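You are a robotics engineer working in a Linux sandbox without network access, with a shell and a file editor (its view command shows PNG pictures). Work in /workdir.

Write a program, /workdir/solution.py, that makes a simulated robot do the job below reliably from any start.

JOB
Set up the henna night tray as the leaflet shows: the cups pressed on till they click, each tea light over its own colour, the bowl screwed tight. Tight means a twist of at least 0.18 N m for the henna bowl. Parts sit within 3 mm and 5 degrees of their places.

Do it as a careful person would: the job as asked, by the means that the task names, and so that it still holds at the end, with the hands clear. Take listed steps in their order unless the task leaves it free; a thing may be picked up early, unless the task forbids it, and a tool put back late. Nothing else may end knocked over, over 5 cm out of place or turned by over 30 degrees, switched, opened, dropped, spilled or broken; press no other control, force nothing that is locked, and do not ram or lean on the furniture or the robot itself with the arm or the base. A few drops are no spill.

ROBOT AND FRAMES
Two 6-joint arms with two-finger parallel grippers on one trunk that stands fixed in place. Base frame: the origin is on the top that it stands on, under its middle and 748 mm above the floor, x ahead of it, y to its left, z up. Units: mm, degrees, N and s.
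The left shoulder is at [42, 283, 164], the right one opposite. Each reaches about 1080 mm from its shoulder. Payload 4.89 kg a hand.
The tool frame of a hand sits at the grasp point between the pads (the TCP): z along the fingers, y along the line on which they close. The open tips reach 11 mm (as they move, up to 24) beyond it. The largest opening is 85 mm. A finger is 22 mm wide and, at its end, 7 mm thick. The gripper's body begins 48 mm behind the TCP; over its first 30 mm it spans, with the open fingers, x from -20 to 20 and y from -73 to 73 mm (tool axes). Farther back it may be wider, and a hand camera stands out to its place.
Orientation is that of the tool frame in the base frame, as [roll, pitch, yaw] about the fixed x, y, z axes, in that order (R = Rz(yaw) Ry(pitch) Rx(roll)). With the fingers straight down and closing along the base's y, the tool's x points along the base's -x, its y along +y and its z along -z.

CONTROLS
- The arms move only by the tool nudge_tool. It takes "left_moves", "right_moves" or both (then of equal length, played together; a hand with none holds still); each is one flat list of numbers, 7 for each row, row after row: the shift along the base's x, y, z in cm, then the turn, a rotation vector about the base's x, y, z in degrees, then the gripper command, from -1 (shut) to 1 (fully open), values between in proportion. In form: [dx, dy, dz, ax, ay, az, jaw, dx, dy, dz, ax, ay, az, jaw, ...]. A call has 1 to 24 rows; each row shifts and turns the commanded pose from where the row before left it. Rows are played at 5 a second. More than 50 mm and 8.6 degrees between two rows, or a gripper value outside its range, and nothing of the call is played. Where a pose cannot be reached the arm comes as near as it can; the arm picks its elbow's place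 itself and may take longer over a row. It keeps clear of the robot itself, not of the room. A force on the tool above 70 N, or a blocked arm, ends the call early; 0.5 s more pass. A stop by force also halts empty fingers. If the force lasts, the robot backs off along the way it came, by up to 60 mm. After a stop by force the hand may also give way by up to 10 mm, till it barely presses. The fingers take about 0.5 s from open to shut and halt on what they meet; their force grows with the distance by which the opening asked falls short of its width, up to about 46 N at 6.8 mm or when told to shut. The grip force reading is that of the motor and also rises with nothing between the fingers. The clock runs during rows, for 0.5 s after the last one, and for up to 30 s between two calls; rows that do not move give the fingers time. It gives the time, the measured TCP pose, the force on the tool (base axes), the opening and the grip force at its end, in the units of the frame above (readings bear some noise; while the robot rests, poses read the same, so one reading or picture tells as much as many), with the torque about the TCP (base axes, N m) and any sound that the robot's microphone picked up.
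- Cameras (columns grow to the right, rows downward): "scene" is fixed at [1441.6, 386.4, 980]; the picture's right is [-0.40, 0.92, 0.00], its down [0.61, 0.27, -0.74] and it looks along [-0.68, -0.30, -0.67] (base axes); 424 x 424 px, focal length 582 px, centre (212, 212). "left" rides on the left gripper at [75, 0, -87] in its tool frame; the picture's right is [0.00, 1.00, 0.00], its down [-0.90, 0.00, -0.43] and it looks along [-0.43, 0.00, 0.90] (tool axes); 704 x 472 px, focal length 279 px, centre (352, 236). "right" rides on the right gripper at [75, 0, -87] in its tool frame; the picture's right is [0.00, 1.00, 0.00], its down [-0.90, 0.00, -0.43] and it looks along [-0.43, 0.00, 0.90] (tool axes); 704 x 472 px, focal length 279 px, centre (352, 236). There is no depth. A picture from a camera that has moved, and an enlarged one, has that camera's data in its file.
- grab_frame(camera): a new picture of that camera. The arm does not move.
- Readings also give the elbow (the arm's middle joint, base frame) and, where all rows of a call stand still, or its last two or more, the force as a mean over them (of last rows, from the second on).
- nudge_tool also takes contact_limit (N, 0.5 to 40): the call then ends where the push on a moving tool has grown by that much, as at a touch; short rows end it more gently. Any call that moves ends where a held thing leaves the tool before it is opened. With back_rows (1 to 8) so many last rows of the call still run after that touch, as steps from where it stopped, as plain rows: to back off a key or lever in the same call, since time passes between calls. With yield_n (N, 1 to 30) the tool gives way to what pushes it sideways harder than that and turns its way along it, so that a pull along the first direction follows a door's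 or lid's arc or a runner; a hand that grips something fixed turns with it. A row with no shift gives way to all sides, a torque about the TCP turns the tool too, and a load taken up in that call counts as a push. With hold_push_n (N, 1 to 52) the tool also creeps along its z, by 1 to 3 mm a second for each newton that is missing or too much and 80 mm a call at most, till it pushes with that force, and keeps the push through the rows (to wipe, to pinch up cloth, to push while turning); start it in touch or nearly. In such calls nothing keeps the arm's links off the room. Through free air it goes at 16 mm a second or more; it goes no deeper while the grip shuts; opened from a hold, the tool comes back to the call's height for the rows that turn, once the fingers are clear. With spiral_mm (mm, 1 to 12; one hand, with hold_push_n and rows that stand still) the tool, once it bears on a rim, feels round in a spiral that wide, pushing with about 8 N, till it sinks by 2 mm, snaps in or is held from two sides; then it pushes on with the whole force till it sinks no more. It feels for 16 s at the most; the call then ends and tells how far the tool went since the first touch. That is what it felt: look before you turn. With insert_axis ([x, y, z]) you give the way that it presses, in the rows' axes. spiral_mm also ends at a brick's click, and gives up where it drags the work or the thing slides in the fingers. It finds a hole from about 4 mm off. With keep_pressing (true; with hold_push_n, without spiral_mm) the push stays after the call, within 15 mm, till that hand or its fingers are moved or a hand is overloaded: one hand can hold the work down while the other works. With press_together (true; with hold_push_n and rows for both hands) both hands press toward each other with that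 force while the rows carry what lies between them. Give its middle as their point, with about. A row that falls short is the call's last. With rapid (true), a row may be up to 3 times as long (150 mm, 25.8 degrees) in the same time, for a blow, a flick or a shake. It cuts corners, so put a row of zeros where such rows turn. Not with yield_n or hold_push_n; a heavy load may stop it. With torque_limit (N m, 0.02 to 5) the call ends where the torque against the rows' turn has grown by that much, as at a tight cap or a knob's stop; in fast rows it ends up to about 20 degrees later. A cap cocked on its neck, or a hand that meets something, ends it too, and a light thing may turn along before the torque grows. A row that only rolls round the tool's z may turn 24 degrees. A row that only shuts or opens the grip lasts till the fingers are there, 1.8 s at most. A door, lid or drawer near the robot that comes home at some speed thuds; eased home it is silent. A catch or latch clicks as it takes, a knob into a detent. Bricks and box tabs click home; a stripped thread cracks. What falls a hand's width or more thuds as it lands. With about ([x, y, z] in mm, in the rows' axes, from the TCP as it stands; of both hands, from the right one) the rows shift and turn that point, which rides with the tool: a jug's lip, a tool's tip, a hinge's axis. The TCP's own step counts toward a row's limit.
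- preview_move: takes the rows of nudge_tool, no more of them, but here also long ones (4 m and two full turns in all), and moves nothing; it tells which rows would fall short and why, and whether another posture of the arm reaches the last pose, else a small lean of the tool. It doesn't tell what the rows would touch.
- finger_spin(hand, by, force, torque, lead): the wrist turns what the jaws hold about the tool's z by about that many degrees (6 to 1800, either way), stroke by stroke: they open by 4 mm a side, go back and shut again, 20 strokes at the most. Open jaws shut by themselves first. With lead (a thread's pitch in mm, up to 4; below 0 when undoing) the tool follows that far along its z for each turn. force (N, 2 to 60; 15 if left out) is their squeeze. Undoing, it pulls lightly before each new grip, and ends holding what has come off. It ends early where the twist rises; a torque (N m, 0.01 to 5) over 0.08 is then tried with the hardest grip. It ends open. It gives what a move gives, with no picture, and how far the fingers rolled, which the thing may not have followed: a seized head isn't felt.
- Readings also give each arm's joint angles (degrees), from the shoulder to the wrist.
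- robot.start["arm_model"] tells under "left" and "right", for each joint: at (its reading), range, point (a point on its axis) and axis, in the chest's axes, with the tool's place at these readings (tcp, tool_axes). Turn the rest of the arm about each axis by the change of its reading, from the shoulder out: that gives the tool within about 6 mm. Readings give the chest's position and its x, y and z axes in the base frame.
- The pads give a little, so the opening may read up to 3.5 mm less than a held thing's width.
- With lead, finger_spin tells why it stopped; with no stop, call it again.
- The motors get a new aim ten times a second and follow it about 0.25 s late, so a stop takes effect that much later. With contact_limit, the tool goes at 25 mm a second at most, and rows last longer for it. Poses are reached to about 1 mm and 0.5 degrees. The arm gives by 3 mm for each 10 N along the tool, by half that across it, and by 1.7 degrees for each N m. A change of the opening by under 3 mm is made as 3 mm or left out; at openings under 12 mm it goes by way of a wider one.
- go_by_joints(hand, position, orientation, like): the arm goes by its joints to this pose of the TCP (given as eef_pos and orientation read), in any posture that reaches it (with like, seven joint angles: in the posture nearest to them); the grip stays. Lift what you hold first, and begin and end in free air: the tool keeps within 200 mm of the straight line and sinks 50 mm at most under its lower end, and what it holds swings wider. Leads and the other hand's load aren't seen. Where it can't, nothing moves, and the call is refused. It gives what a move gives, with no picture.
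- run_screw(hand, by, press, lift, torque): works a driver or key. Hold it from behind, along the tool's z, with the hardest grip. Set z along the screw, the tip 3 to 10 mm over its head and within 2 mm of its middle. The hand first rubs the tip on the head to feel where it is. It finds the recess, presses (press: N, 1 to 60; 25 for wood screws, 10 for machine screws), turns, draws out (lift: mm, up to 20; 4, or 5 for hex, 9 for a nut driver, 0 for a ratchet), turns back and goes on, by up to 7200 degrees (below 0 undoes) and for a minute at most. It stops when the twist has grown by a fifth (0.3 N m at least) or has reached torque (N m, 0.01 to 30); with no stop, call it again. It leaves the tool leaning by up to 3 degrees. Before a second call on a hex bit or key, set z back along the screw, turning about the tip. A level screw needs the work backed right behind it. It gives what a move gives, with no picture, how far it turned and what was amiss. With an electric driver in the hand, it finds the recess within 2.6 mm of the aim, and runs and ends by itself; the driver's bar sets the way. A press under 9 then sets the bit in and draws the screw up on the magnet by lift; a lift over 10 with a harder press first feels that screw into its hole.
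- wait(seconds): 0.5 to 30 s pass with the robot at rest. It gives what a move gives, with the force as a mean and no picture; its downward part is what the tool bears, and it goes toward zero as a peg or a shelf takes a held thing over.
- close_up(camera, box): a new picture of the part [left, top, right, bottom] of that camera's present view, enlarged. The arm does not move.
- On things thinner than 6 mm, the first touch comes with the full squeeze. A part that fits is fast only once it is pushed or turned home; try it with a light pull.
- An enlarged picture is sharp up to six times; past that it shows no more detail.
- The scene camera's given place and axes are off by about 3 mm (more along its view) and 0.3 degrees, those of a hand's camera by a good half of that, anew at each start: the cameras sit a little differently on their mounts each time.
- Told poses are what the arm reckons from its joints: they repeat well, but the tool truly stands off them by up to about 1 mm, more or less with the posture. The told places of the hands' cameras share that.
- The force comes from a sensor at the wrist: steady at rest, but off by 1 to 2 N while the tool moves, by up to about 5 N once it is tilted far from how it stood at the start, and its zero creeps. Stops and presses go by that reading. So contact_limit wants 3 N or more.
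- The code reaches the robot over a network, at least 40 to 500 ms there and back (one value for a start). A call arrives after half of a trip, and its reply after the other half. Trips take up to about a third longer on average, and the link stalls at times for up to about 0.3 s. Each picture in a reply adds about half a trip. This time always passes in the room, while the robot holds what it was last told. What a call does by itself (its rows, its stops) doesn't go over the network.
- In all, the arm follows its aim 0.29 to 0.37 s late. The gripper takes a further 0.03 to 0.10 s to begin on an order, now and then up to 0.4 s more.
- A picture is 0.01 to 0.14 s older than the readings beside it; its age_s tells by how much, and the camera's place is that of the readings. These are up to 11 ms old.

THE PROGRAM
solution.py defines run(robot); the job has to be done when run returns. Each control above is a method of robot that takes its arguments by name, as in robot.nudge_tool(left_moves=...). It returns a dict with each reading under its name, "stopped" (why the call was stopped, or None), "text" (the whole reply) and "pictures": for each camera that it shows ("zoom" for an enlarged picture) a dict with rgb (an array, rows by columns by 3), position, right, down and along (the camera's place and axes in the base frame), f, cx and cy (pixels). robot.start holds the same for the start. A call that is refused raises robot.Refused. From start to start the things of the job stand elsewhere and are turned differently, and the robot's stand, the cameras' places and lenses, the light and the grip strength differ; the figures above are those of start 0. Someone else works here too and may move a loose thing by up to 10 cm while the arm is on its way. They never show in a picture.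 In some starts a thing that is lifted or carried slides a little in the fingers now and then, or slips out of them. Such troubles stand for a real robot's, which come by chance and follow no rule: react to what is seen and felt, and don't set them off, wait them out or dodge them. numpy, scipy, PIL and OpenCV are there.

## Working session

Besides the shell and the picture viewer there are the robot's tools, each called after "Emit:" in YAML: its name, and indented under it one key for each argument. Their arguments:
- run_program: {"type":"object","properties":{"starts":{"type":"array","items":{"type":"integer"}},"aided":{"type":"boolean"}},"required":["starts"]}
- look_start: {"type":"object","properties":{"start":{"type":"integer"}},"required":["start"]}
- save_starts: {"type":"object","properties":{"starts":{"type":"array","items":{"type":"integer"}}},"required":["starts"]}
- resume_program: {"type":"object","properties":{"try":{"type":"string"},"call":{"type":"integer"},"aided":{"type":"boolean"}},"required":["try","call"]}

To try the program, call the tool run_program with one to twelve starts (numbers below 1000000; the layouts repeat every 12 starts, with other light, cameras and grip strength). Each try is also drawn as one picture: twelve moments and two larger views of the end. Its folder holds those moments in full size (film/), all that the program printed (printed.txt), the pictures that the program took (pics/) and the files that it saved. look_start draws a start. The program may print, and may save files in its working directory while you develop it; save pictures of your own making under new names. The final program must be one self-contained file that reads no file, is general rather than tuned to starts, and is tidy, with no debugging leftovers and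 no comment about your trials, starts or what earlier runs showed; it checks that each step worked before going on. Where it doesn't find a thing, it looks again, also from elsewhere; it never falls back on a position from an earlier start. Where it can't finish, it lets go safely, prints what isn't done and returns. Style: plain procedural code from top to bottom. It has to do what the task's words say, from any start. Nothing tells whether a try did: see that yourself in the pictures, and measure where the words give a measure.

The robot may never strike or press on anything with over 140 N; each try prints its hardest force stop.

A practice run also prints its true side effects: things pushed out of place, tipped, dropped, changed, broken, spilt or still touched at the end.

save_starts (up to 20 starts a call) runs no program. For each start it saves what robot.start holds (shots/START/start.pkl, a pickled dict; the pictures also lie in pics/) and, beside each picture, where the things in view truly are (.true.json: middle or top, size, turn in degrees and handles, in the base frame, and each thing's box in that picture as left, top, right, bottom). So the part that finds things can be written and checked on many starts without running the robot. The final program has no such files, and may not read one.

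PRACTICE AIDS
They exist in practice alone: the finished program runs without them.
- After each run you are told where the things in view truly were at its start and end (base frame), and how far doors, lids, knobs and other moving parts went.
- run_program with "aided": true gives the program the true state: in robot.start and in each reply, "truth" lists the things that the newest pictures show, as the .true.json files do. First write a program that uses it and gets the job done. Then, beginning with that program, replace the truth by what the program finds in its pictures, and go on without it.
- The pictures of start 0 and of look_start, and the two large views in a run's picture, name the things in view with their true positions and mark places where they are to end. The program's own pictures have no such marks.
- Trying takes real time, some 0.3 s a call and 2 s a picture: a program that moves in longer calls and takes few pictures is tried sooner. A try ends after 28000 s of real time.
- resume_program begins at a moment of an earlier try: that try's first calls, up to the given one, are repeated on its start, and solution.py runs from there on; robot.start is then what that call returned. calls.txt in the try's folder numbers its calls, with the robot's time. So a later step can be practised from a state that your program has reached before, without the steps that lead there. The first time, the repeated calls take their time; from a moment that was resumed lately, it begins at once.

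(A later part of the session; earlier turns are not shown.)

```bash
cd /workdir && cat src/85_assemble.py src/90_run.py
```

```text
# ---------------------------------------------------------------- putting the parts together

# How far above its place each kind of part first meets what takes it.
ENTRY = {"cup": 8, "light": 10, "pillar": 89, "carrier": 27, "bowl": 9, "lid": 6, "cone": 67}
# How far above its place it may at most be when the fingers have set it down.
SHORT = {"cup": 3, "light": 6, "pillar": 2.5, "carrier": 3, "bowl": 4.8, "lid": 3, "cone": 3}
TIGHT = 0.3             # N m: well over what the bowl needs, as the reading is unsteady


def bodies_of(kind, pose):
    """A part as convex sets of points, for what it hides."""
    bodies = []
    for middle, half_length, half_width, rounding, half_height in BLOCKS[kind]:
        corners = np.array(list(itertools.product(*((-half, half) for half in (half_length, half_width, half_height)))))
        bodies.append(apply(pose @ middle, (corners[:, None] + circle_edge(rounding + 1, 0, spacing=8)[:, :3]).reshape(-1, 3)))
    return bodies


def pose_now(part):
    return tool_pose(part["hand"]) @ part["grip"] if part["state"] == "held" else part["pose"]


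def bare(view):
    """The view less all parts."""
    return screened(view, [body for part in JOB["parts"] for body in bodies_of(part["kind"], pose_now(part))])


def measure_tray(view):
    """Finds the tray's pose anew, in this view or, if it has been moved, in wider ones."""
    pose, borne = fit("tray", JOB["tray"], [bare(view)], LEVEL)
    JOB["borne"] = borne
    for camera in (view["camera"], "scene"):
        if borne < 0.5:
            wide = bare(look(camera, JOB["tray"][:3, 3], 250))
            pose, borne = fit_tray(wide, spot_tray(wide, JOB["tray"][:3, 3], 280)[0])
    if borne < 0.5:
        raise Setback("the tray is not seen well")
    set_tray(pose)


def over(part, rise):
    """The tool pose that holds the part this far above its place."""
    return JOB["tray"] @ part["place"] @ shift(z=rise) @ np.linalg.inv(part["grip"])


def offset_of(part):
    """Where a part is, as seen from its place."""
    return (np.linalg.inv(JOB["tray"] @ part["place"]) @ pose_now(part))[:3, 3]


def look_at_place(part):
    """A view that shows the part and the tray's pattern round its place; the tray is measured in it."""
    floor = apply(JOB["tray"], part["place"][:3, 3] * (1, 1, 0))
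    middle = (centre_of(part["kind"], pose_now(part)) + floor) / 2
    view = look(part["hand"], middle, 60 if part["kind"] in ("cup", "light") else 100)
    measure_tray(view)
    return view


def line_up(part, place):
    """Brings a held part right over its place."""
    kind, hand = part["kind"], part["hand"]
    for _ in range(4):
        cost, part["place"] = best_seat(surroundings(hand), hand, kind, place, part["grip"])
        if cost == np.inf:
            raise Setback(f"the {kind} cannot be set in this grip")
        travel(hand, over(part, ENTRY[kind] + 14))
        check_hold(hand)
        measure_grip(part, look_at_place(part))
        if np.hypot(*offset_of(part)[:2]) < 4 and tilt_of(pose_now(part)) < 4:
            glide(hand, over(part, ENTRY[kind] + 4), 5)
            return
    raise Setback(f"the {kind} does not come to rest over its place")


def insert(part):
    """Lowers a held part into its place, and feels for the way in where it sits up on a rim."""
    kind, hand = part["kind"], part["hand"]
    feel_to(hand, over(part, SHORT[kind]), 5, 4)
    for force, spiral in ((5, 0), (9, 0), (5, 1.5), (5, 2.5)):
        if spiral:
            play(hand, [JOB["aim"][hand]] * 3, hold_push_n=8, spiral_mm=spiral, insert_axis=[0, 0, -1])
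            JOB["aim"][hand] = tool_pose(hand)
            glide(hand, shift(z=3) @ JOB["aim"][hand], 1.5)
        left = offset_of(part)[2]
        feel_to(hand, shift(z=-left - 5) @ JOB["aim"][hand] if spiral else over(part, -5), force, 1.5)
        left = offset_of(part)[2]
        log('LOWER', offset_of(part))
        if left < SHORT[kind]:
            return
    glide(hand, shift(z=ENTRY[kind] + 14 - left) @ JOB["aim"][hand], 6)
    raise Setback(f"the {kind} does not go down into its place")


def is_seated(part):
    """Measures a part that was let go, and tells whether it sits at its place."""
    kind, view = part["kind"], look_at_place(part)
    seat = JOB["tray"] @ part["place"]
    errors = {"cone": [1.6 * heading(angle) for angle in range(0, 360, 45)],
              "carrier": [angle * UP for angle in range(-9, 10, 2)]}.get(kind, [])
    fits = [fit_closely(shape_of(kind, seat), seat @ shift(z=rise) @ turn(*error), view)
            for rise in (0, 3) for error in (0 * UP, *errors)]
    pose, borne = max(fits, key=lambda result: result[1])
    JOB["borne"] = borne
    if borne < 0.5:
        return False
    part["pose"] = pose
    x, y, z = offset_of(part)
    log('SEAT', kind, offset_of(part), tilt_of(pose), borne)
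    aside, above = {"bowl": (2.5, 5), "cone": (4, 3.5)}.get(kind, (2.5, 2.5))
    return np.hypot(x, y) < aside and z < above and np.linalg.norm(difference(seat, pose)[3:]) < 4.5


def check_seat(part):
    """Makes sure that a part sits at its place, if need be by looks from other sides."""
    kind, hand = part["kind"], part["hand"]
    park(OTHER[hand])
    JOB["jaw"][hand] = HOLDS[kind][0] + PLAY
    for rise, swing in ((40, 0), (70, 45), (70, -45)):
        pose = over(part, rise) @ turn(z=swing)
        if clearance(surroundings(hand), hand, pose, JOB["jaw"][hand]) > -3:
            if np.abs(difference(JOB["aim"][hand], pose)).max() > 8:
                travel(hand, pose)
            if is_seated(part):
                return
    if not part.get("fastened"):
        part["state"] = "loose"
    raise Setback(f"the {kind} is not seen to sit at its place")


def press_cup(part):
    """Presses on a cup's floor with the shut fingers, harder and harder, till it clicks."""
    hand, clicked = part["hand"], False
    touch = pointing_down(apply(part["pose"], (0, 0, CUP_FLOOR + tip_reach(0))), bearing(JOB["aim"][hand][:3, 0]))
    set_jaw(hand, 0)
    if feel_to(hand, shift(z=4) @ touch):
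        raise Setback("the fingers met something on their way into the cup")
    part["fastened"] = True
    for depth in range(4, 29, 4):
        heard = str(glide(hand, shift(z=-depth) @ touch, 1.5).get("heard"))
        clicked = "snap" in heard or "click" in heard
        if clicked or reading(hand, "contact_force")[2] > 52:
            break
    glide(hand, shift(z=25) @ touch, 4)
    if not clicked:
        check_seat(part)
        if offset_of(part)[2] > 0.3:
            raise Setback("the cup did not click")


def unroll(hand):
    """Turns the wrist's last joint to the middle of its range."""
    glide(hand, JOB["aim"][hand] @ turn(z=-MIRROR[hand][1, 1] * joints_now(hand)[5]))


def tighten(hand):
    """Turns what is between the fingers in small steps; tells whether the twist grew high enough.

    The hand bears down meanwhile, so that the tray does not turn along.
    """
    idle, twists = reading(hand, "moment")[2], [0, 0]
    set_jaw(hand, 0)
    glide(hand, shift(z=-2.5) @ JOB["aim"][hand], 1.5)
    while len(twists) < 14 and np.mean(twists[-3:]) < TIGHT:
        play(hand, [shift(z=-0.1) @ JOB["aim"][hand] @ turn(z=2)])
        twists.append(max(reading(hand, "moment")[2] - idle, 0))
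    return np.mean(twists[-3:]) >= TIGHT


def screw_bowl(part):
    """Spins the bowl down its thread till the twist rises, and tightens it."""
    hand = part["hand"]
    unroll(hand)
    round_it = shift(*part["pose"][:3, 3]) @ np.linalg.inv(grip_for("bowl", bearing(JOB["aim"][hand][:3, 0])))
    if feel_to(hand, round_it):
        raise Setback("the fingers met something on their way to the bowl")
    part["fastened"] = True
    for _ in range(3):
        if spin(hand, 1000)["stopped"]:
            break
    if is_seated(part) and offset_of(part)[2] > 1:
        spin(hand, -720)
        raise Setback("the bowl does not run down its thread")
    tight = tighten(hand)
    set_jaw(hand, HOLDS["bowl"][0] + PLAY)
    glide(hand, shift(z=40) @ JOB["aim"][hand], 12)
    if not tight:
        raise Setback("the bowl is not tight yet")


def spin(hand, angle):
    """Turns what is between the fingers along its thread, and brings the open hand back."""
    reply = command("finger_spin", hand=hand, by=angle, force=25, torque=0.15 if angle > 0 else 0.25, lead=float(np.sign(angle)))
    JOB["aim"][hand] = tool_pose(hand)
    set_jaw(hand, JOB["jaw"][hand])
    unroll(hand)
    return reply


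def carry_out(number, kind, colour, place):
    """One step of the leaflet, or what is left of it after a setback."""
    part = next((part for part in JOB["parts"] if part["state"] == "set" and part["step"] == number), None)
    if part is None:
        part = fetch(kind, colour, place)
        line_up(part, place)
        insert(part)
        part["step"] = number
        let_go(part["hand"], "set")
    check_seat(part)
    if kind == "cup":
        press_cup(part)
    if kind == "bowl":
        screw_bowl(part)


def steps():
    """The leaflet's steps: kind, colour and place on the tray."""
    return ([("cup", None, peg_place(k)) for k in range(4)]
            + [("light", ("pink", "green")[k % 2], peg_place(k) @ shift(z=CUP_FLOOR)) for k in range(4)]
            + [("pillar", None, np.eye(4)), ("carrier", None, shift(z=62)),
               ("bowl", None, shift(z=80)), ("lid", None, shift(z=114.5))]
            + [("cone", None, turn(z=90 * k) @ shift(SOCKET_RING)) for k in range(4)])


# ---------------------------------------------------------------- the job

def begin(robot):
    JOB.clear()
    JOB.update(robot=robot, reading=robot.start, parts=[], mats=[], fixtures={}, tray=np.eye(4), table=0.0,
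               jaw=dict.fromkeys(HANDS, 85.0), mount={camera: np.eye(4) for camera in ("scene", *HANDS)})
    JOB["last seen"] = {}
    JOB["aim"] = {hand: tool_pose(hand) for hand in HANDS}
    JOB["lenses"] = {camera: {**picture, "rgb": None, "size": picture["rgb"].shape[:2]}
                     for camera, picture in robot.start["pictures"].items()}


def back_off(hand):
    """Lifts a hand clear after a setback; fingers that hold no part open first."""
    if has_lost(hand) or not held_by(hand):
        if 2 < reading(hand, "width") - JOB["jaw"][hand]:
            set_jaw(hand, reading(hand, "width") + PLAY)
    if JOB["aim"][hand][2, 3] < JOB["table"] + 200:
        glide(hand, shift(z=45) @ JOB["aim"][hand], 5, contact_limit=15)


def empty_hands():
    for part in filter(None, map(held_by, HANDS)):
        set_aside(part)


def persist(action, *arguments):
    """Tries an action till it works; tells whether it did.

    Tool poses that could not be reached stay barred for the next few attempts.
    """
    for attempt in range(9):
        if attempt % 5 == 0:
            JOB["barred"] = {hand: [] for hand in HANDS}
        try:
            for hand in HANDS if attempt else ():
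                back_off(hand)
            if attempt in (2, 4, 6):
                empty_hands()
            action(*arguments)
            return True
        except Setback as setback:
            print(f"Setback: {setback}.")
    return False


def run(robot):
    begin(robot)
    if not (persist(get_bearings) and persist(survey)):
        print("Not done: all steps, as the things could not be found.")
        return
    undone = list(enumerate(steps()))
    while undone and persist(carry_out, undone[0][0], *undone[0][1]):
        undone.pop(0)
    for _, (kind, colour, _) in undone:
        print(f"Not done: setting a {colour + ' ' if colour else ''}{kind}.")
    for hand in HANDS if undone else ():
        persist(back_off, hand)
    if not persist(empty_hands):
        print("Not done: putting down what the hand holds.")
    if not persist(put_leaflet_back):
        print("Not done: putting the leaflet back.")
    for hand in HANDS:
        if not persist(park, hand):
            print(f"Not done: parking the {hand} arm.")
```

```bash
cd /workdir && cat src/10_head.py src/20_shapes.py src/30_geom.py src/40_outline.py src/50_vision.py src/60_arm.py
```

```text
"""Sets up the henna night tray in the leaflet's order: cups, tea lights, pillar, cone
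carrier, bowl, lid, cones.

Things are found by laying their known outlines on the edges in the pictures. The painted
pattern of the tray calibrates the cameras. Lengths are in mm and angles in degrees; a pose
is a 4 x 4 matrix, and a part's origin is the middle of its foot, with z along its axis.
"""
import functools
import itertools

import cv2
import numpy as np
from scipy import ndimage
from scipy.optimize import least_squares
from scipy.spatial.distance import cdist
from scipy.spatial.transform import Rotation

JOB = {}                # the robot, its last readings and all that has been found

# ---------------------------------------------------------------- the things

FLOOR = 5.4             # the tray's painted floor, over the table
MAT = 8.0               # the mats' tops, over the table
TRAY_RADIUS, PEG_RING, SOCKET_RING = 136.0, 98.0, 52.0
ROD_TOP = 88.6          # over the tray's floor
CUP_FLOOR = 14.5
LEAFLET_WIDTH, LEAFLET_HEIGHT, LEAFLET_FOOT, LEAFLET_SLOPE = 420.0, 297.0, 196.0, 60.0
COUNTS = {"cup": 4, "light": 4, "pillar": 1, "carrier": 1, "bowl": 1, "lid": 1, "cone": 4}

# Half sections (radius, height), from the axis at the foot round to the axis at the top.
CONE_HEAD = [(9.05, 74), (9.25, 76.6), (9.4, 78.6), (10.95, 96.6), (11.1, 98.6), (11.4, 102),
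             (11.5, 110.5), (7, 120)]
SECTIONS = {
    "cup": [(3.9, 7), (3.9, 0), (16, 0), (16, 2), (10, 5), (12, 8), (23.5, 13), (23.5, 22),
            (24.5, 24), (21, 24), (19.8, 22.5), (19.8, CUP_FLOOR)],
    "light": [(18, 0), (19, 1), (19, 15.5)],
    "pillar": [(7.3, 8), (7.3, 0), (17, 0), (17, 3), (11, 7), (9.5, 14), (9.5, 18), (13, 21),
               (13, 41), (9.5, 44), (9.5, 48), (11, 55), (17, 59), (17, 62), (7.3, 62), (7.3, 54)],
    "carrier": [(14, 0), (14, 17.3), (13.5, 18)],
    "bowl": [(16, 0), (16, 2), (9, 6), (9, 11), (22, 15), (27, 22), (27, 38), (28.5, 40),
             (25.4, 40), (24, 38), (24, 29.3)],
    "lid": [(23.5, 0), (23.5, 5.5), (28.5, 5.5), (28.5, 7.5), (20, 14), (6, 22), (7.5, 23.5),
            (7.5, 32), (1, 38)],
    "cone": [(1.8, 0), (4.6, 25)] + CONE_HEAD,
    "cone head": [(7.7, 60)] + CONE_HEAD,
    "tray": [(6, 0), (6, ROD_TOP)],
    "leaflet": [(0, 0), (0, 1)],
}
# The corners of each section that show as circles.
CREASES = {"cup": (1, 2, 6, 8, 9), "light": (1, 2), "pillar": (1, 2, 13, 14), "carrier": (2,),
           "bowl": (0, 5, 7, 8), "lid": (0, 3), "cone": (0, 2, 3, 4, 5, 6, 7, 9),
           "cone head": (1, 2, 3, 4, 5, 6, 8), "tray": (), "leaflet": ()}


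# ---------------------------------------------------------------- geometry

UP = np.array([0.0, 0.0, 1.0])


def unit(vectors):
    return vectors / np.maximum(np.linalg.norm(vectors, axis=-1, keepdims=True), 1e-9)


def shift(x=0.0, y=0.0, z=0.0):
    pose = np.eye(4)
    pose[:3, 3] = x, y, z
    return pose


def turn(x=0.0, y=0.0, z=0.0):
    """The pose that turns by this rotation vector."""
    pose = np.eye(4)
    pose[:3, :3] = cv2.Rodrigues(np.radians([x, y, z]))[0]
    return pose


def placed(position, pose):
    """The pose's orientation at another position."""
    pose = pose.copy()
    pose[:3, 3] = position
    return pose


def apply(pose, points):
    return np.asarray(points, float) @ pose[:3, :3].T + pose[:3, 3]


def nudged(pose, step, pivot):
    """The pose shifted by step[:3] and turned about the pivot by step[3:]."""
    return shift(*(pivot + step[:3])) @ turn(*step[3:]) @ shift(*-pivot) @ pose


def difference(start, goal):
    """The shift and the rotation vector that lead from one pose to another."""
    spin = Rotation.from_matrix(goal[:3, :3] @ start[:3, :3].T).as_rotvec(degrees=True)
    return np.r_[goal[:3, 3] - start[:3, 3], spin]


def bearing(vector):
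    return np.degrees(np.arctan2(vector[1], vector[0]))


def heading(angle):
    return turn(z=angle)[:3, 0]


def tilt_of(pose):
    return np.degrees(np.arccos(np.clip(pose[2, 2], -1, 1)))


def wrapped(angle, period=360):
    return (angle + period / 2) % period - period / 2


def apart(a, b):
    """The distance of two points as seen from above."""
    return np.hypot(a[0] - b[0], a[1] - b[1])


# ---------------------------------------------------------------- outlines
# An outline is an array with a row [point, direction] for each piece of edge.

def circle_edge(radius, height, middle=(0, 0), spacing=2.0):
    angles = np.linspace(0, 2 * np.pi, int(2 * np.pi * radius / spacing) + 1, endpoint=False)
    cos, sin, zero = np.cos(angles), np.sin(angles), 0 * angles
    return np.c_[middle[0] + radius * cos, middle[1] + radius * sin, height + zero, -sin, cos, zero]


def line_edge(start, end, spacing=2.0):
    start, end = np.array(start, float), np.array(end, float)
    count = max(1, round(np.linalg.norm(end - start) / spacing))
    shares = (np.arange(count)[:, None] + 0.5) / count
    return np.c_[start + shares * (end - start), np.tile(unit(end - start), (count, 1))]


def posed(pose, edges):
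    return np.c_[apply(pose, edges[:, :3]), edges[:, 3:] @ pose[:3, :3].T]


def all_round(edges, count):
    return np.vstack([posed(turn(z=360 * k / count), np.vstack(edges)) for k in range(count)])


def peg_place(number):
    """Pegs 0 and 2 stand in the pink flowers, 1 and 3 in the green ones."""
    return shift(*PEG_RING * heading(45 + 90 * number))


def painted_edges():
    """The dots and the petals' tips on the tray's floor."""
    def flower(petals, tip, shoulder, half_width, spacing):
        return all_round([line_edge((shoulder, side * half_width, 0), (tip, 0, 0), spacing)[:-1]
                          for side in (-1, 1)], petals)

    dots = [circle_edge(3, 0, 121.6 * heading(7.5 * k), 3) for k in range(-3, 4)]
    big = flower(16, 76.8, 59, 9.5, 4)
    edges = [all_round(dots, 4), big[np.abs(wrapped(bearing(big.T), 90)) < 30]]
    for k in range(4):
        edges.append(posed(peg_place(k), flower(10, 38.4, 29, 7.4, 3)))
        edges.append(posed(shift(*98.6 * heading(90 * k)), flower(6, 15.9, 11.5, 4.9, 2)))
    edges = np.vstack(edges)
    return edges[np.hypot(edges[:, 0], edges[:, 1]) < 126]


def carrier_edges():
    ring = circle_edge(14.5, 4.5, (SOCKET_RING, 0), 3)
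    return all_round([ring[ring[:, 0] > SOCKET_RING - 13], circle_edge(9.5, 3, (SOCKET_RING, 0), 3),
                      line_edge((15, 5, 4), (37, 5, 4), 3), line_edge((15, -5, 4), (37, -5, 4), 3),
                      line_edge((4.4, -3.5, 18), (4.4, 3.5, 18), 1)], 4)


def leaflet_edges(inset=0.0, spacing=6):
    x, low, high = LEAFLET_WIDTH / 2 - inset, inset, LEAFLET_HEIGHT - inset
    corners = [(-x, low, 0), (x, low, 0), (x, high, 0), (-x, high, 0)]
    sides = [line_edge(corners[k - 1], corners[k], spacing) for k in range(4)]
    return posed(turn(x=LEAFLET_SLOPE), np.vstack(sides))


def build_model(kind):
    """The edges that a thing always has, its flanks, and a map of its solid section."""
    section = np.array(SECTIONS[kind], float)
    edges = [circle_edge(*section[k]) for k in CREASES[kind]]
    flanks = np.vstack([line_edge((a[0], 0, a[1]), (b[0], 0, b[1]))
                        for a, b in zip(section, section[1:])])
    if kind in ("tray", "leaflet"):
        edges, flanks = [painted_edges() if kind == "tray" else leaflet_edges()], flanks[:0]
    if kind == "carrier":
        edges.append(carrier_edges())
    solid = np.zeros((1300, 320), np.uint8)
    corners = np.vstack([(-5, section[0, 1]), section, (-5, section[-1, 1])]) * 10 + (0, 20)
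    cv2.fillPoly(solid, [corners.round().astype(np.int32)], 1)
    return {"edges": np.vstack(edges), "flanks": flanks[flanks[:, 5] > 0.1],
            "solid": cv2.erode(solid, np.ones((5, 5), np.uint8)) > 0,
            "radius": section[:, 0].max(), "height": section[:, 1].max()}


MODELS = {kind: build_model(kind) for kind in SECTIONS}


def hidden_by(kind, pose, points, eye):
    """Which of the points the thing at this pose hides from the eye."""
    back = np.linalg.inv(pose)
    points, eye = apply(back, points), apply(back, eye)
    steps = 0.8 + 120 * np.linspace(0, 1, 40)[:, None] ** 2
    rays = points[:, None] + steps * unit(eye - points)[:, None]
    solid = MODELS[kind]["solid"]
    rows = np.clip(rays[..., 2] * 10 + 20.5, 0, solid.shape[0] - 1).astype(int)
    columns = np.minimum(np.hypot(rays[..., 0], rays[..., 1]) * 10 + 0.5, solid.shape[1] - 1)
    return solid[rows, columns.astype(int)].any(axis=1)


def outline(kind, pose, eye, most=2000):
    """The edges that a thing at this pose shows to the eye, in so many pieces at most."""
    model = MODELS[kind]
    x, y, z = apply(np.linalg.inv(pose), eye)
    radius, _, height, outward, _, upward = model["flanks"].T
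    grazing = (radius + outward / upward * (z - height)) / max(np.hypot(x, y), 1e-6)
    edges = [model["edges"]]
    for side in (-1, 1):
        angle = np.arctan2(y, x) + side * np.arccos(np.clip(grazing, -1, 1))
        cos, sin = np.cos(angle), np.sin(angle)
        edges.append(np.c_[radius * cos, radius * sin, height,
                           outward * cos, outward * sin, upward][np.abs(grazing) < 1])
    edges = np.vstack(edges)
    edges = posed(pose, edges[::len(edges) // most + 1])
    return edges[~hidden_by(kind, pose, edges[:, :3], eye)]


# ---------------------------------------------------------------- pictures

def slopes(rgb):
    """The colour slopes' products (xx, xy, yy) at each pixel, in units of the grain."""
    image = cv2.GaussianBlur(np.sqrt(rgb.astype(np.float32) + 8), (0, 0), 1.0)
    dx, dy = cv2.Scharr(image, -1, 1, 0) / 32, cv2.Scharr(image, -1, 0, 1) / 32
    products = np.dstack([(dx * dx).sum(2), (dx * dy).sum(2), (dy * dy).sum(2)])
    grain = np.percentile(products[..., 0] + products[..., 2], 20)
    return products / np.float32(np.clip(grain, 0.015 ** 2, 0.04 ** 2))


def edge_strength(products, cos, sin):
    """How strongly the colour changes in this direction, and not across it."""
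    xx, xy, yy = np.moveaxis(products, -1, 0)
    along = cos * cos * xx + 2 * cos * sin * xy + sin * sin * yy
    return np.sqrt(np.maximum(along - 5 * (xx + yy - along), 0))


def project(view, points):
    local = (np.asarray(points) - view["eye"][:3, 3]) @ view["eye"][:3, :3]
    return local[..., :2] / np.maximum(local[..., 2:], 1) * view["f"] + view["middle"]


def sample(image, pixels, how=cv2.INTER_LINEAR):
    return cv2.remap(image, np.clip(pixels, -99, 9999).astype(np.float32), None, how)


def in_sight(view, points):
    """Which points are in the picture and not behind the robot."""
    return sample(view["clear"], project(view, points)[None], cv2.INTER_NEAREST)[0] > 0


def screened(view, bodies):
    """The view, less what these convex sets of points cover in it."""
    clear = view["clear"].copy()
    for points in bodies:
        if ((points - view["eye"][:3, 3]) @ view["eye"][:3, 2]).min() > 10:
            cv2.fillConvexPoly(clear, cv2.convexHull(project(view, points).astype(np.int32)), 0)
    return {**view, "clear": clear}


def overhead(view, middle, half, step):
    """A level grid of points round the middle, their colours, and which are in sight."""
    span = np.arange(-half, half + step / 2, step)
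    points = middle + np.dstack([*np.meshgrid(span, span), np.zeros((len(span),) * 2)])
    pixels = project(view, points)
    seen = sample(view["clear"], pixels, cv2.INTER_NEAREST) > 0
    return points, sample(view["rgb"], pixels), seen


def has_colour(rgb, colour):
    red, green, blue = np.moveaxis(rgb + 4.0, -1, 0)
    if colour == "pink":
        return (red > 1.25 * green) & (blue > 0.95 * green) & (blue > 0.25 * red)
    if colour == "green":
        return (green > 1.05 * red) & (green > 1.15 * blue)
    if colour == "red":
        return (red > 2 * green) & (red > 2 * blue)
    if colour == "yellow":
        return (green > 1.9 * blue) & (green > 0.5 * red) & (red > green)
    if colour == "blue":
        return (blue > 0.95 * red) & (blue > 0.95 * green) & (blue > 30)
    return (blue > 0.62 * red) & (blue < 1.05 * red) & (green > blue) & (red > 70)


def match_edges(view, kind, pose, reach):
    """For each piece of the outline, the nearest clear edge of the picture within reach.

    Gives the points, the directions of search, the distances to the edges (nan where there
    is none), the size of a pixel there, and the share of the outline that is in sight.
    """
    eye = view["eye"][:3, 3]
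    edges = outline(kind, pose, eye)
    seen = in_sight(view, edges[:, :3])
    if seen.sum() < 8:
        return np.zeros((0, 3)), np.zeros((0, 3)), np.zeros(0), 1.0, 0.0
    points, ways = edges[seen, :3], edges[seen, 3:]
    normals = unit(np.cross(points - eye, ways))
    pixel = np.median((points - eye) @ view["eye"][:3, 2]) / view["f"]
    reach = max(reach, 2 * pixel)
    offsets = np.linspace(-reach, reach, 2 * min(int(reach / pixel), 40) + 5)
    way = unit(project(view, points + 0.1 * ways) - project(view, points))
    pixels = project(view, points[:, None] + offsets[:, None] * normals[:, None])
    strength = edge_strength(sample(view["slopes"], pixels, cv2.INTER_CUBIC), -way[:, 1:], way[:, :1])
    before, at, after = strength[:, :-2], strength[:, 1:-1], strength[:, 2:]
    merit = ((at > before) & (at >= after) & (at > 4)) * at / (at + 12)
    merit = merit * np.exp(-(offsets[1:-1] / reach) ** 2)
    best = np.arange(len(points)), merit.argmax(axis=1)
    between = (after - before)[best] / (4 * at - 2 * before - 2 * after + 1e-9)[best]
    gaps = offsets[best[1] + 1] + between * (offsets[1] - offsets[0])
    return points, normals, np.where(merit[best] > 0, gaps, np.nan), pixel, seen.mean()


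def weighted_rows(match, pivot, reach):
    """The equations that tie a small move about the pivot to the matched edges."""
    points, normals, gaps, pixel, _ = match
    weights = np.nan_to_num(1 / (1 + (gaps / max(0.4 * reach, 0.8 * pixel)) ** 2)) / (0.3 + pixel)
    rows = np.c_[normals, np.radians(np.cross(points - pivot, normals))]
    return rows * weights[:, None], np.nan_to_num(gaps) * weights


def fit(kind, pose, views, slack, reaches=(3, 2, 1.4, 1, 0.7, 0.5, 0.5)):
    """Moves the pose till its outline lies on the pictures' edges.

    slack tells how far it may be off, along and about the base's axes. Gives the pose and
    its support: the share of the outline that the pictures bear out.
    """
    total, hold = np.zeros(6), np.diag(1 / np.array(slack, float))
    for reach in reaches:
        pivot = apply(pose, (0, 0, 0 if kind == "tray" else 0.8 * MODELS[kind]["height"]))
        rows, gaps = zip(*[weighted_rows(match_edges(view, kind, pose, reach), pivot, reach)
                           for view in views])
        step = np.linalg.lstsq(np.vstack([*rows, hold]), np.concatenate([*gaps, -hold @ total]),
                               rcond=None)[0]
        pose, total = nudged(pose, step, pivot), total + step
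    return pose, support(kind, pose, views)


def support(kind, pose, views):
    borne, sight = 0.0, 0.0
    for view in views:
        _, _, gaps, pixel, share = match_edges(view, kind, pose, 0.8)
        if share:
            borne += share * np.mean(np.abs(gaps) < 0.3 + 0.6 * pixel)
            sight += share
    return borne / max(sight, 0.2 if kind == "tray" else 0.6)


# ---------------------------------------------------------------- the arms
# The left arm is the mirror image of the right one, so all is reckoned for the right.

HANDS = ("left", "right")
OTHER = {"left": "right", "right": "left"}
MIRROR = {"left": np.diag([1.0, -1, 1, 1]), "right": np.eye(4)}
SHOULDER = np.array([60.0, -420.0, 164.1])
UPPER_ARM, FOREARM, WRIST_ASIDE, WRIST_AHEAD, HAND_LENGTH = 425.0, 392.0, 134.0, 100.0, 242.0
JOINT_LIMITS = np.array([(-165, 165), (-90, 107), (20, 162), (-60, 268), (15, 165), (-170, 170)])
HAND_CAMERA = shift(75, 0, -87.3) @ turn(y=-25.46) @ turn(z=90)


def joints_for(hand, pose, leeway=0):
    """The six joint angles that give this pose with the elbow up, or None."""
    pose = MIRROR[hand] @ pose @ MIRROR[hand]
    axis = pose[:3, 2]
    wrist = pose[:3, 3] - HAND_LENGTH * axis - SHOULDER
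    if np.hypot(*wrist[:2]) < WRIST_ASIDE + 10:
        return None
    pan = bearing(wrist) - np.degrees(np.arcsin(WRIST_ASIDE / np.hypot(*wrist[:2])))
    ahead, aside = turn(z=pan)[:3, :2].T
    link = unit(np.cross(axis, aside))
    out, up = (wrist - WRIST_AHEAD * link) @ ahead, wrist[2] - WRIST_AHEAD * link[2]
    bend = (out ** 2 + up ** 2 - UPPER_ARM ** 2 - FOREARM ** 2) / (2 * UPPER_ARM * FOREARM)
    if abs(bend) > 1:
        return None
    elbow = np.arccos(bend)
    lift = np.arctan2(out, up) - np.arctan2(FOREARM * np.sin(elbow), UPPER_ARM + FOREARM * bend)
    pitch = lift + elbow + np.arctan2(link[2], link @ ahead)
    roll = np.arctan2(link @ pose[:3, 1], -link @ pose[:3, 0])
    joints = np.r_[pan, np.degrees([lift, elbow, pitch, np.arccos(axis @ aside), roll])]
    low, high = JOINT_LIMITS.T
    return joints if ((joints > low - leeway) & (joints < high + leeway)).all() else None


def link_frames(hand, joints):
    """The frames at the shoulder, the elbow, the wrist and the TCP."""
    pan, lift, bend, pitch, lean, roll = joints
    shoulder = shift(*SHOULDER) @ turn(z=pan) @ turn(y=lift)
    elbow = shoulder @ shift(z=UPPER_ARM) @ turn(y=bend)
    wrist = elbow @ shift(z=FOREARM) @ turn(y=-pitch)
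    tool = (wrist @ shift(WRIST_AHEAD, WRIST_ASIDE) @ turn(x=90 - lean) @ turn(y=180)
            @ shift(z=HAND_LENGTH) @ turn(z=roll))
    return [MIRROR[hand] @ frame for frame in (shoulder, elbow, wrist, tool @ MIRROR[hand])]


def tip_reach(width):
    """How far the finger tips reach beyond the TCP at this opening."""
    return np.sqrt(57 ** 2 - (width / 2 - 6) ** 2) - 33


def pointing_down(position, yaw):
    """The tool pose with the fingers down and the camera toward this bearing."""
    return shift(*position) @ turn(z=yaw) @ turn(x=180)
```

```bash
cd /workdir && cat src/62_room.py src/64_move.py src/66_look.py; cat dev/hooks.py
```

```text
# ---------------------------------------------------------------- keeping clear
# The robot is taken as balls, rows [centre, radius]. The things are taken as blocks
# (pose, half length, half width, rounding, half height): boxes with round upright edges.

def balls(start, end, radius):
    """A rod made of overlapping balls."""
    count = int(np.linalg.norm(np.subtract(end, start)) / radius * 1.3) + 2
    return np.c_[np.linspace(start, end, count), np.full(count, radius)]


def posed_balls(pose, rods):
    return np.c_[apply(pose, rods[:, :3]), rods[:, 3]]


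def gap(some, others):
    return (cdist(some[:, :3], others[:, :3]) - some[:, 3:] - others[:, 3]).min()


def block(low, high, rounding, half_length=0.0, half_width=0.0, pose=np.eye(4)):
    return pose @ shift(z=(low + high) / 2), half_length, half_width, rounding, (high - low) / 2


COLUMN = balls(SHOULDER * (1, 1, 0), SHOULDER, 64)
LINKS = [np.vstack([balls((0, 0, 0), (0, 156, 0), 61), balls((0, 138, 0), (0, 138, 400), 50),
                    balls((0, 138, 80), (0, 138, 105), 51)]),
         np.vstack([balls((0, 20, 0), (0, 150, 0), 60), balls((0, 7, 0), (0, 7, 392), 42)]),
         np.vstack([balls((0, -15, 0), (0, 134, 0), 42), balls((-15, 134, 0), (100, 134, 0), 42)])]
MAST = np.vstack([balls((0, 0, 0), (0, 0, 30), 56), balls((15, 0, 65), (-85, 0, 65), 38),
                  balls((-20, 0, 90), (-180, 0, 800), 24)])
BLOCKS = {
    "cup": [block(0, 24, 24.5)],
    "light": [block(0, 16, 19)],
    "pillar": [block(0, 62, 17)],
    "carrier": [block(0, 5, 14.5, SOCKET_RING, 0), block(0, 5, 14.5, 0, SOCKET_RING), block(0, 18, 14)],
    "bowl": [block(0, 11, 16), block(11, 40, 28.5)],
    "lid": [block(0, 12, 28.5), block(12, 20, 20), block(20, 38, 8)],
    "cone": [block(0, 120, 12)],
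    "tray": [block(-FLOOR, 0, TRAY_RADIUS), block(0, ROD_TOP, 6)]
            + [block(0, 11, 0, 4, 26, turn(z=22.5 * k) @ shift(132)) for k in range(16)]
            + [block(0, 8, 4, pose=peg_place(k)) for k in range(4)]
            + [block(0, 8, 10, pose=turn(z=90 * k) @ shift(SOCKET_RING)) for k in range(4)],
}


@functools.lru_cache(maxsize=None)
def gripper_balls(width):
    """The hand with its camera and its plug box, and the fingers, in the tool's frame."""
    half, tip = width / 2, tip_reach(width)
    finger = np.vstack([balls((-7, half + 3.5, tip - 4), (7, half + 3.5, tip - 4), 4),
                        balls((-5, half + 6, tip - 12), (5, half + 6, tip - 12), 6.5),
                        balls((0, half + 9, tip - 22), (0, half + 9, tip - 32), 11),
                        balls((0, half + 13, tip - 46), (0, half + 15, tip - 58), 17)])
    palm = np.vstack([balls((0, 0, -88), (0, 0, -HAND_LENGTH), 40),
                      balls((0, -32 - 0.4 * half, -63), (0, 32 + 0.4 * half, -63), 24),
                      balls((80, 0, -98), (50, 0, -115), 30),
                      balls((-42, 0, -108), (-42, 0, -140), 26)])
    return palm, np.vstack([finger, finger * (1, -1, 1, 1)])


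def arm_balls(hand, joints, width):
    """The column, upper arm, forearm, wrist, hand and fingers of an arm."""
    frames = link_frames(hand, joints)
    links = [COLUMN, *LINKS, *gripper_balls(round(width))]
    return [posed_balls(*link) for link in zip([MIRROR[hand], *frames, frames[3]], links)]


def packed(blocks):
    return {"frames": np.linalg.inv([piece[0] for piece in blocks])[:, :3],
            "sizes": np.array([piece[1:] for piece in blocks]).T[..., None]}


def things_on_table(without=None):
    """The arms' plates, the fixtures, the tray and the parts, as blocks."""
    things = [("tray", JOB["tray"])] + [(part["kind"], part["pose"]) for part in JOB["parts"]
                                        if part is not without and part["state"] != "held"]
    return ([block(0, 8, 0, 110, 110, shift(*apply(MIRROR[hand], SHOULDER)[:2], JOB["table"])) for hand in HANDS]
            + [piece for name, piece in JOB["fixtures"].items() if without != "leaflet" or name not in ("sheet", "foot")]
            + [(pose @ piece[0], *piece[1:]) for kind, pose in things for piece in BLOCKS[kind]])


def surroundings(hand, without=None, other_joints=None):
    """All that this arm has to keep clear of, the other arm included."""
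    other = OTHER[hand]
    joints = joints_now(other) if other_joints is None else other_joints
    return {**packed([block(-100, JOB["table"], 3000), *things_on_table(without)]),
            "other": np.vstack(arm_balls(other, joints, JOB["jaw"][other]))}


def block_gaps(room, rods):
    """For each block, the gap to the nearest ball; a centre inside counts by its depth from the side."""
    x, y, z = np.abs(room["frames"] @ np.c_[rods[:, :3], np.ones(len(rods))].T).swapaxes(0, 1)
    half_length, half_width, rounding, half_height = room["sizes"]
    x, y, z = x - half_length, y - half_width, z - half_height
    aside = np.where((x > 0) & (y > 0), np.hypot(x, y), np.maximum(x, y)) - rounding
    return (np.where(z > 0, np.hypot(np.maximum(aside, 0), z), aside) - rods[:, 3]).min(axis=1)


def block_gap(room, rods):
    return block_gaps(room, rods).min()


def clearance(room, hand, pose, width, load=None, margin=0):
    """The room to spare with the tool at this pose; below 0 where it may not go.

    The margin is the further distance that the hand is to keep from the things.
    """
    joints = joints_for(hand, pose)
    if joints is None:
        return -100.0
    column, upper, fore, wrist, palm, fingers = arm_balls(hand, joints, width)
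    if load is not None:
        fingers = np.vstack([fingers, posed_balls(pose, load)])
    trunk, arm = np.vstack([column, upper]), np.vstack([fore, wrist, palm])
    whole = np.vstack([upper, arm, fingers])
    return min(gap(wrist, trunk) - 38, gap(palm, trunk) - 34, gap(fingers, trunk) - 22,
               gap(palm, fore) - 10, gap(whole, room["other"]) - 54, gap(whole, MAST) - 8,
               block_gap(room, upper), block_gap(room, arm) - 6 - margin,
               block_gap(room, fingers) - 1 - margin,
               *(np.linalg.norm(difference(pose, barred)) - 20 for barred in JOB["barred"][hand]))


# ---------------------------------------------------------------- moving

class Setback(Exception):
    """A step went otherwise than planned."""


def command(control, **arguments):
    try:
        reply = getattr(JOB["robot"], control)(**arguments)
    except JOB["robot"].Refused as refusal:
        raise Setback(f"{control} was refused: {refusal}") from refusal
    if "left_eef_pos" in reply:
        JOB["reading"] = reply
    return reply


def reading(hand, name):
    return np.array(JOB["reading"][f"{hand}_{name}"], float)


def tool_pose(hand):
    pose = shift(*reading(hand, "eef_pos"))
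    pose[:3, :3] = Rotation.from_euler("xyz", reading(hand, "orientation"), degrees=True).as_matrix()
    return pose


def joints_now(hand):
    return np.delete(reading(hand, "joint angles"), 2)


def held_by(hand):
    return next((p for p in JOB["parts"] if p["state"] == "held" and p["hand"] == hand), None)


def rows_for(hand, poses):
    jaw = JOB["jaw"][hand] / 42.5 - 1
    steps = [difference(a, b) / (10, 10, 10, 1, 1, 1) for a, b in zip([JOB["aim"][hand], *poses], poses)]
    return {f"{hand}_moves": [float(number) for step in steps for number in (*step, jaw)]}


def play(hand, poses, **options):
    """Leads the tool through the poses, a row each, and keeps track of the commanded pose."""
    for first in range(0, len(poses), 24):
        batch = poses[first:first + 24]
        reply = command("nudge_tool", **rows_for(hand, batch), **options)
        miss = difference(batch[-1], tool_pose(hand))
        if not reply["stopped"] and np.linalg.norm(reading(hand, "contact_force")) > 4:
            JOB["aim"][hand] = batch[-1]
        elif reply["stopped"] or np.abs(miss).max() > 2.5:
            JOB["aim"][hand] = tool_pose(hand)
        else:
            JOB["aim"][hand] = nudged(batch[-1], 0.3 * miss, batch[-1][:3, 3])
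        if reply["stopped"] or np.abs(miss).max() > 8:
            break
    return reply


def glide(hand, goal, step=20.0, **options):
    """Moves the tool in a straight line, by step mm a row at most."""
    start = JOB["aim"][hand]
    way = difference(start, goal)
    count = int(max(np.linalg.norm(way[:3]) / step, np.linalg.norm(way[3:]) / 6)) + 1
    return play(hand, [nudged(start, way * (k + 1) / count, start[:3, 3]) for k in range(count)], **options)


def set_jaw(hand, width):
    JOB["jaw"][hand] = float(np.clip(width, 0, 85))
    return play(hand, [JOB["aim"][hand]])


def leg(hand, start, goal, straight):
    """Closely spaced poses to the goal, led by the joints or with the TCP on a straight line."""
    first, last = joints_for(hand, start, 4), joints_for(hand, goal)
    if first is None or last is None:
        return None
    shares = np.linspace(0, 1, 9)
    for _ in range(2):
        poses = [link_frames(hand, first + share * (last - first))[3] for share in shares]
        if straight:
            poses = [placed(start[:3, 3] + share * (goal - start)[:3, 3], pose)
                     for share, pose in zip(shares, poses)]
        if len(shares) == 9:
            steps = np.array([difference(a, b) for a, b in zip(poses, poses[1:])]).reshape(-1, 2, 3)
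            shares = np.linspace(0, 1, int(8 * (np.linalg.norm(steps, axis=2) / (15, 3.8)).max()) + 2)
    return poses[1:]


def load_balls(kind, grip):
    """A held part in the tool's frame, with some room round it."""
    model = MODELS[kind]
    points = np.vstack([model["edges"][::4, :3], model["flanks"][::4, :3]])
    return np.c_[apply(grip, points), np.full(len(points), 8)]


def lifted(hand, pose, height):
    """The pose at this height, drawn toward the shoulder as far as it takes to stay in reach."""
    inward = unit((apply(MIRROR[hand], SHOULDER) - pose[:3, 3]) * (1, 1, 0))
    poses = [shift(*pull * inward) @ shift(z=height - pose[2, 3]) @ pose for pull in range(0, 120, 8)]
    return next((pose for pose in poses if joints_for(hand, pose) is not None), poses[0])


def level_routes(hand, start, goal, lowest):
    """Ways that go up, across and down, as (corners, whether straight), the lowest first."""
    if np.linalg.norm((goal - start)[:3, 3]) < 40:
        yield [], True
    for height in np.arange(np.clip(max(start[2, 3], goal[2, 3]), lowest, 260), 600, 15):
        corners = [lifted(hand, pose, max(height, pose[2, 3])) for pose in (start, goal)]
        yield from ((corners, straight) for straight in (True, False))


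def detours(hand, start, goal):
    """Ways by random corners, which stray farther and farther."""
    random = np.random.default_rng(0)
    joints, change = joints_for(hand, start, 4), joints_for(hand, goal) - joints_for(hand, start, 4)
    for scope in np.linspace(0.2, 1, 200):
        first, last = (shift(*random.normal(0, 15 * scope, 2), random.uniform(0, 200 * scope))
                       @ pose @ shift(z=-random.uniform(0, 60 * scope))
                       if pose[2, 3] < 400 else pose for pose in (start, goal))
        shares = 0.5 + random.uniform(-0.6, 0.6, 3).repeat((1, 4, 1))
        middle = link_frames(hand, joints + shares * change + random.normal(0, 12 * scope, 6))[3]
        yield [first, shift(z=random.uniform(0, 150 * scope)) @ middle, last], False


def find_path(room, hand, start, goal, width, load=None):
    """The legs of a clear way from start to goal, with a wide margin if it can be had, or None."""
    def is_clear(pose, margin):
        least = min(spare - 1 + max(0, np.linalg.norm((pose - end)[:3, 3]) - 60) / 25
                    for end, spare in ends)
        margin = min(margin, *(apart(pose[:3, 3], end[:3, 3]) / 2 for end, _ in ends))
        return clearance(room, hand, pose, width, load, margin) >= min(6, least)

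    ends = [(end, max(clearance(room, hand, end, width, load), -15)) for end in (start, goal)]
    if ends[1][1] < -3 or joints_for(hand, start, 4) is None:
        return None
    level = list(level_routes(hand, start, goal, JOB["table"] + (130 if load is None else 0)))
    for margin, routes in ((16, level), (8, level), (8, detours(hand, start, goal)),
                           (0, level), (0, detours(hand, start, goal))):
        for corners, straight in routes:
            legs, stops = [], [start, *corners, goal]
            for a, b in zip(stops, stops[1:]):
                if np.abs(difference(a, b)).max() > 0.01:
                    legs.append(leg(hand, a, b, straight or a is start or b is goal))
                    if legs[-1] is None or not all(is_clear(pose, margin) for pose in legs[-1]):
                        break
            else:
                return legs
    return None


def travel(hand, goal):
    """Takes the tool, with what it holds, to the goal by a clear way."""
    part = held_by(hand)
    load = load_balls(part["kind"], part["grip"]) if part else None
    width = max(float(reading(hand, "width")), JOB["jaw"][hand])
    legs = find_path(surroundings(hand), hand, JOB["aim"][hand], goal, width, load)
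    if legs is None:
        raise Setback(f"no clear way for the {hand} hand")
    poses = [JOB["aim"][hand]]
    for points in legs:
        for pose, following in zip(points, points[1:]):
            step = np.linalg.norm(difference(poses[-1], following).reshape(2, 3), axis=1)
            if step[0] > (32 if part else 48) or step[1] > 8.3:
                poses.append(pose)
        poses += [points[-1]] * 2
    reply = play(hand, poses[1:] or [goal])
    if reply["stopped"] or np.abs(difference(goal, tool_pose(hand))).max() > 4:
        if not reply["stopped"]:
            nearest = np.argmin([np.linalg.norm(difference(pose, tool_pose(hand))) for pose in poses])
            JOB["barred"][hand] += poses[nearest + 1:][:1]
        raise Setback(f"the {hand} hand did not arrive ({reply['stopped'] or 'out of reach'})")


def rest_joints(hand):
    """The arm stretched upward, its shoulder turned from the mats as far as the leaflet allows."""
    room, now = surroundings(hand), joints_now(hand)[0]
    best, home = (-np.inf, now), packed(leaflet_blocks(JOB.get("leaflet home", JOB["leaflet"])).values())
    for step in (-5, 5):
        for pan in np.arange(now, 100 if step > 0 else -145, step):
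            upper = arm_balls(hand, (pan, -10, 30, 20, 90, 0), 0)[1]
            if block_gap(room, upper) < 8 and pan != now:
                break
            shoulder = apply(link_frames(hand, (pan, 0, 0, 0, 0, 0))[0], (0, 150, 0))
            away = min([380] + [apart(shoulder, mat[0][:3, 3]) for mat in JOB["mats"]])
            best = max(best, (away + 2 * min(block_gap(room, upper), block_gap(home, upper), 20) - 0.2 * abs(pan - 20), pan))
    return np.array([best[1], -10, 30, 20, 90, 0])


def park(hand):
    rest = link_frames(hand, rest_joints(hand))[3]
    if np.linalg.norm((rest - JOB["aim"][hand])[:3, 3]) > 30:
        travel(hand, rest)


def raise_hand(hand):
    """Lifts the hand over all on the table by the forearm alone."""
    pan, lift, bend, _, _, roll = joints_now(hand)
    bend = np.clip(60 - lift, 25, bend)
    glide(hand, link_frames(hand, (pan, lift, bend, lift + bend, 90, roll))[3], 40)


# ---------------------------------------------------------------- taking pictures

def finger_boxes(width):
    """The corners of the boxes that the hand's own camera sees of the gripper."""
    inner, tip = width / 2 - 0.5, tip_reach(width) + 0.5
    boxes = [((-12, inner, -50), (12, inner + 9, tip)), ((-10, inner, -50), (10, inner + 19, tip - 6)),
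             ((-20, inner, -70), (20, inner + 33, tip - 42)), ((-40, 0, -70), (20, 60, -48))]
    return [np.array(list(itertools.product(*zip(*box)))) * (1, side, 1) for box in boxes for side in (-1, 1)]


def robot_bodies(camera, joints=None):
    """The robot as convex sets of points, for what it hides from this camera."""
    ball = unit(np.array([way for way in itertools.product((-1, 0, 1), repeat=3) if any(way)]))
    rods, bodies = [MAST[4:]], []
    for hand in HANDS:
        own, width = hand == camera, float(reading(hand, "width"))
        angles = joints if own and joints is not None else joints_now(hand)
        rods += arm_balls(hand, angles, width)[1:4 if own else 6]
        if own:
            bodies += [apply(link_frames(hand, angles)[3], box) for box in finger_boxes(width)]
    return bodies + [row[:3] + row[3] * ball for row in np.vstack(rods)]


def blank_view(camera, eye=None):
    """What the camera's whole picture would cover, now or from another place."""
    lens = JOB["lenses"][camera]
    if eye is None:
        eye = told_place(lens) if camera == "scene" else tool_pose(camera) @ HAND_CAMERA
    return {"eye": eye @ JOB["mount"][camera], "f": lens["f"], "middle": np.array([lens["cx"], lens["cy"]]),
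            "clear": np.ones(lens["size"], np.uint8)}


def told_place(picture):
    pose = shift(*picture["position"])
    axes = np.column_stack([picture["right"], picture["down"], picture["along"]])
    pose[:3, :3] = Rotation.from_matrix(axes).as_matrix()
    return pose


def look(camera, middle=None, radius=0.0):
    """A new view from the camera, enlarged to a ball of this radius round the middle."""
    whole = blank_view(camera)
    size, share = np.array(whole["clear"].shape[::-1]), 1.0
    if middle is not None:
        depth = max((middle - whole["eye"][:3, 3]) @ whole["eye"][:3, 2], 1)
        share = max(2 * radius * whole["f"] / depth / size[1], 1 / 6)
    if share > 0.9:
        picture = command("grab_frame", camera=camera)["pictures"][camera]
    else:
        corner = np.clip(project(whole, middle) - share * size / 2, 0, (1 - share) * size)
        box = [round(number) for number in (*corner, *(corner + share * size))]
        picture = command("close_up", camera=camera, box=box)["pictures"]["zoom"]
    rgb, told = np.ascontiguousarray(picture["rgb"]), told_place(picture)
    view = {"camera": camera, "rgb": rgb, "slopes": slopes(rgb), "told": told,
            "eye": told @ JOB["mount"][camera], "f": picture["f"],
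            "middle": np.array([picture["cx"], picture["cy"]]) - 0.5,
            "clear": np.pad(np.ones(np.subtract(rgb.shape[:2], 6), np.uint8), 3)}
    return screened(view, robot_bodies(camera))


# ======== dev hooks
import pickle as _pk, time as _time, sys as _sys, traceback as _tb
_D={'n':0,'v':0,'t0':_time.time(),'log':None}
np.set_printoptions(suppress=True,linewidth=200,precision=2)
def pp(pose): return '%s t%.1f/%.0f y%.1f'%(pose[:3,3].round(1).tolist(),tilt_of(pose),bearing(pose[:3,2]),bearing(pose[:3,0]))
def log(*a):
    if _D['log'] is None: _D['log']=open('log.txt','w',buffering=1)
    print('[%d v%d %.0fs r%.0f]'%(_D['n'],_D['v'],JOB.get('reading',{}).get('time_s',0),_time.time()-_D['t0']),*a,file=_D['log'])
def _short(x):
    if isinstance(x,np.ndarray): return pp(x) if x.shape==(4,4) else (str(x.round(2).tolist()) if x.size<9 else 'arr')
    if isinstance(x,dict): return ('v%d'%x.get('id',-1) if 'rgb' in x else '<%s %s %s %s>'%(x['kind'],x.get('colour') or '',x.get('state'),pp(x['pose'])) if 'kind' in x else 'reply' if 'text' in x else '{'+', '.join(f'{k}:{_short(v)}' for k,v in list(x.items())[:8])+'}')
    if isinstance(x,(list,tuple)): return '('+', '.join(map(_short,x[:8]))+')'
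    if isinstance(x,(float,np.floating)): return '%.2f'%x
    if callable(x): return x.__name__
    return str(x)
def _state(): return {k:v for k,v in JOB.items() if k not in('robot',)}
_command=command
def command(control,**kw):
    _D['n']+=1
    r=_command(control,**kw)
    if 'left_eef_pos' in r:
        h=kw.get('hand') or ('left' if 'left_moves' in kw else 'right' if 'right_moves' in kw else _D.get('h','left')); _D['h']=h
        extra=[l[:230] for l in r['text'].split('\n') if not l.startswith(('time_s','left_','right_','chest','left joints','right joints'))]
        extra=[l.replace('the force on the tool changed by as much as was asked','TOUCH').replace("; the commanded pose now lies on the row's line, as far along as the tool got",'') for l in extra]
        log('   .',control[:6],h[0],len(kw.get(h+'_moves',[]))//7,{k:v for k,v in kw.items() if 'moves' not in k and k!='hand'} or '',r[h+'_eef_pos'],r[h+'_orientation'],'F',r[h+'_contact_force'],'Mz',r[h+'_moment'][2],'w',r[h+'_width'],r[h+'_finger_force'],extra or '')
    return r
_look=look
def look(*a,**kw):
    v=_look(*a,**kw); _D['v']+=1; v['id']=_D['v']
    d={k:x for k,x in v.items() if k not in('slopes','rgb','clear')}
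    d['png']=cv2.imencode('.png',v['rgb'])[1]; d['cpng']=cv2.imencode('.png',v['clear'])[1]; d['job']=_state(); d['call']=_D['n']
    _pk.dump(d,open('v%03d.pk'%_D['v'],'wb'))
    return v
def _wrap(name):
    f=globals().get(name)
    if f is None: return
    def g(*a,**kw):
        if name in _ENTER: log('>',name,_short(a))
        try: r=f(*a,**kw)
        except Exception as e:
            if not getattr(e,'_logged',0): log('!!',name,repr(e), '' if isinstance(e,Setback) else _tb.format_exc()); e._logged=1
            raise
        if r is not None or name not in _ENTER: log('=',name,_short(a),'->',_short(r),('borne %.2f'%JOB.pop('borne') if 'borne' in JOB else ''),pp(JOB['tray']) if name=='measure_tray' else pp(a[0]['grip']) if name=='measure_grip' else '')
        return r
    g.__name__=name
    globals()[name]=g
_ENTER='make_room put_leaflet_back put_down line_up back_off calibrate_hand overlook pick set_aside mount_part press_cup screw_bowl seek let_go put_back'.split()
for _n in _ENTER+'spot_tray fit_tray calibrate travel_ choose_grasp measure measure_grip measure_tray seat_error take_stock measure_leaflet tighten'.split(): _wrap(_n)

def checkpoint(name):
    _pk.dump((_state(),_D['n'],_D['v']),open('ck_%s.pk'%name,'wb')); log('CHECKPOINT',name,'call',_D['n'])
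def restore(robot,path):
    st,_D['n'],_D['v']=_pk.loads(path); JOB.update(st); JOB['robot']=robot; JOB['last seen']=JOB.get('last seen') if isinstance(JOB.get('last seen'),dict) else {}
_cmd2=command
def command(control,**kw):
    if _time.time()-_D['t0']>2100: raise RuntimeError('dev time guard')
    return _cmd2(control,**kw)
```

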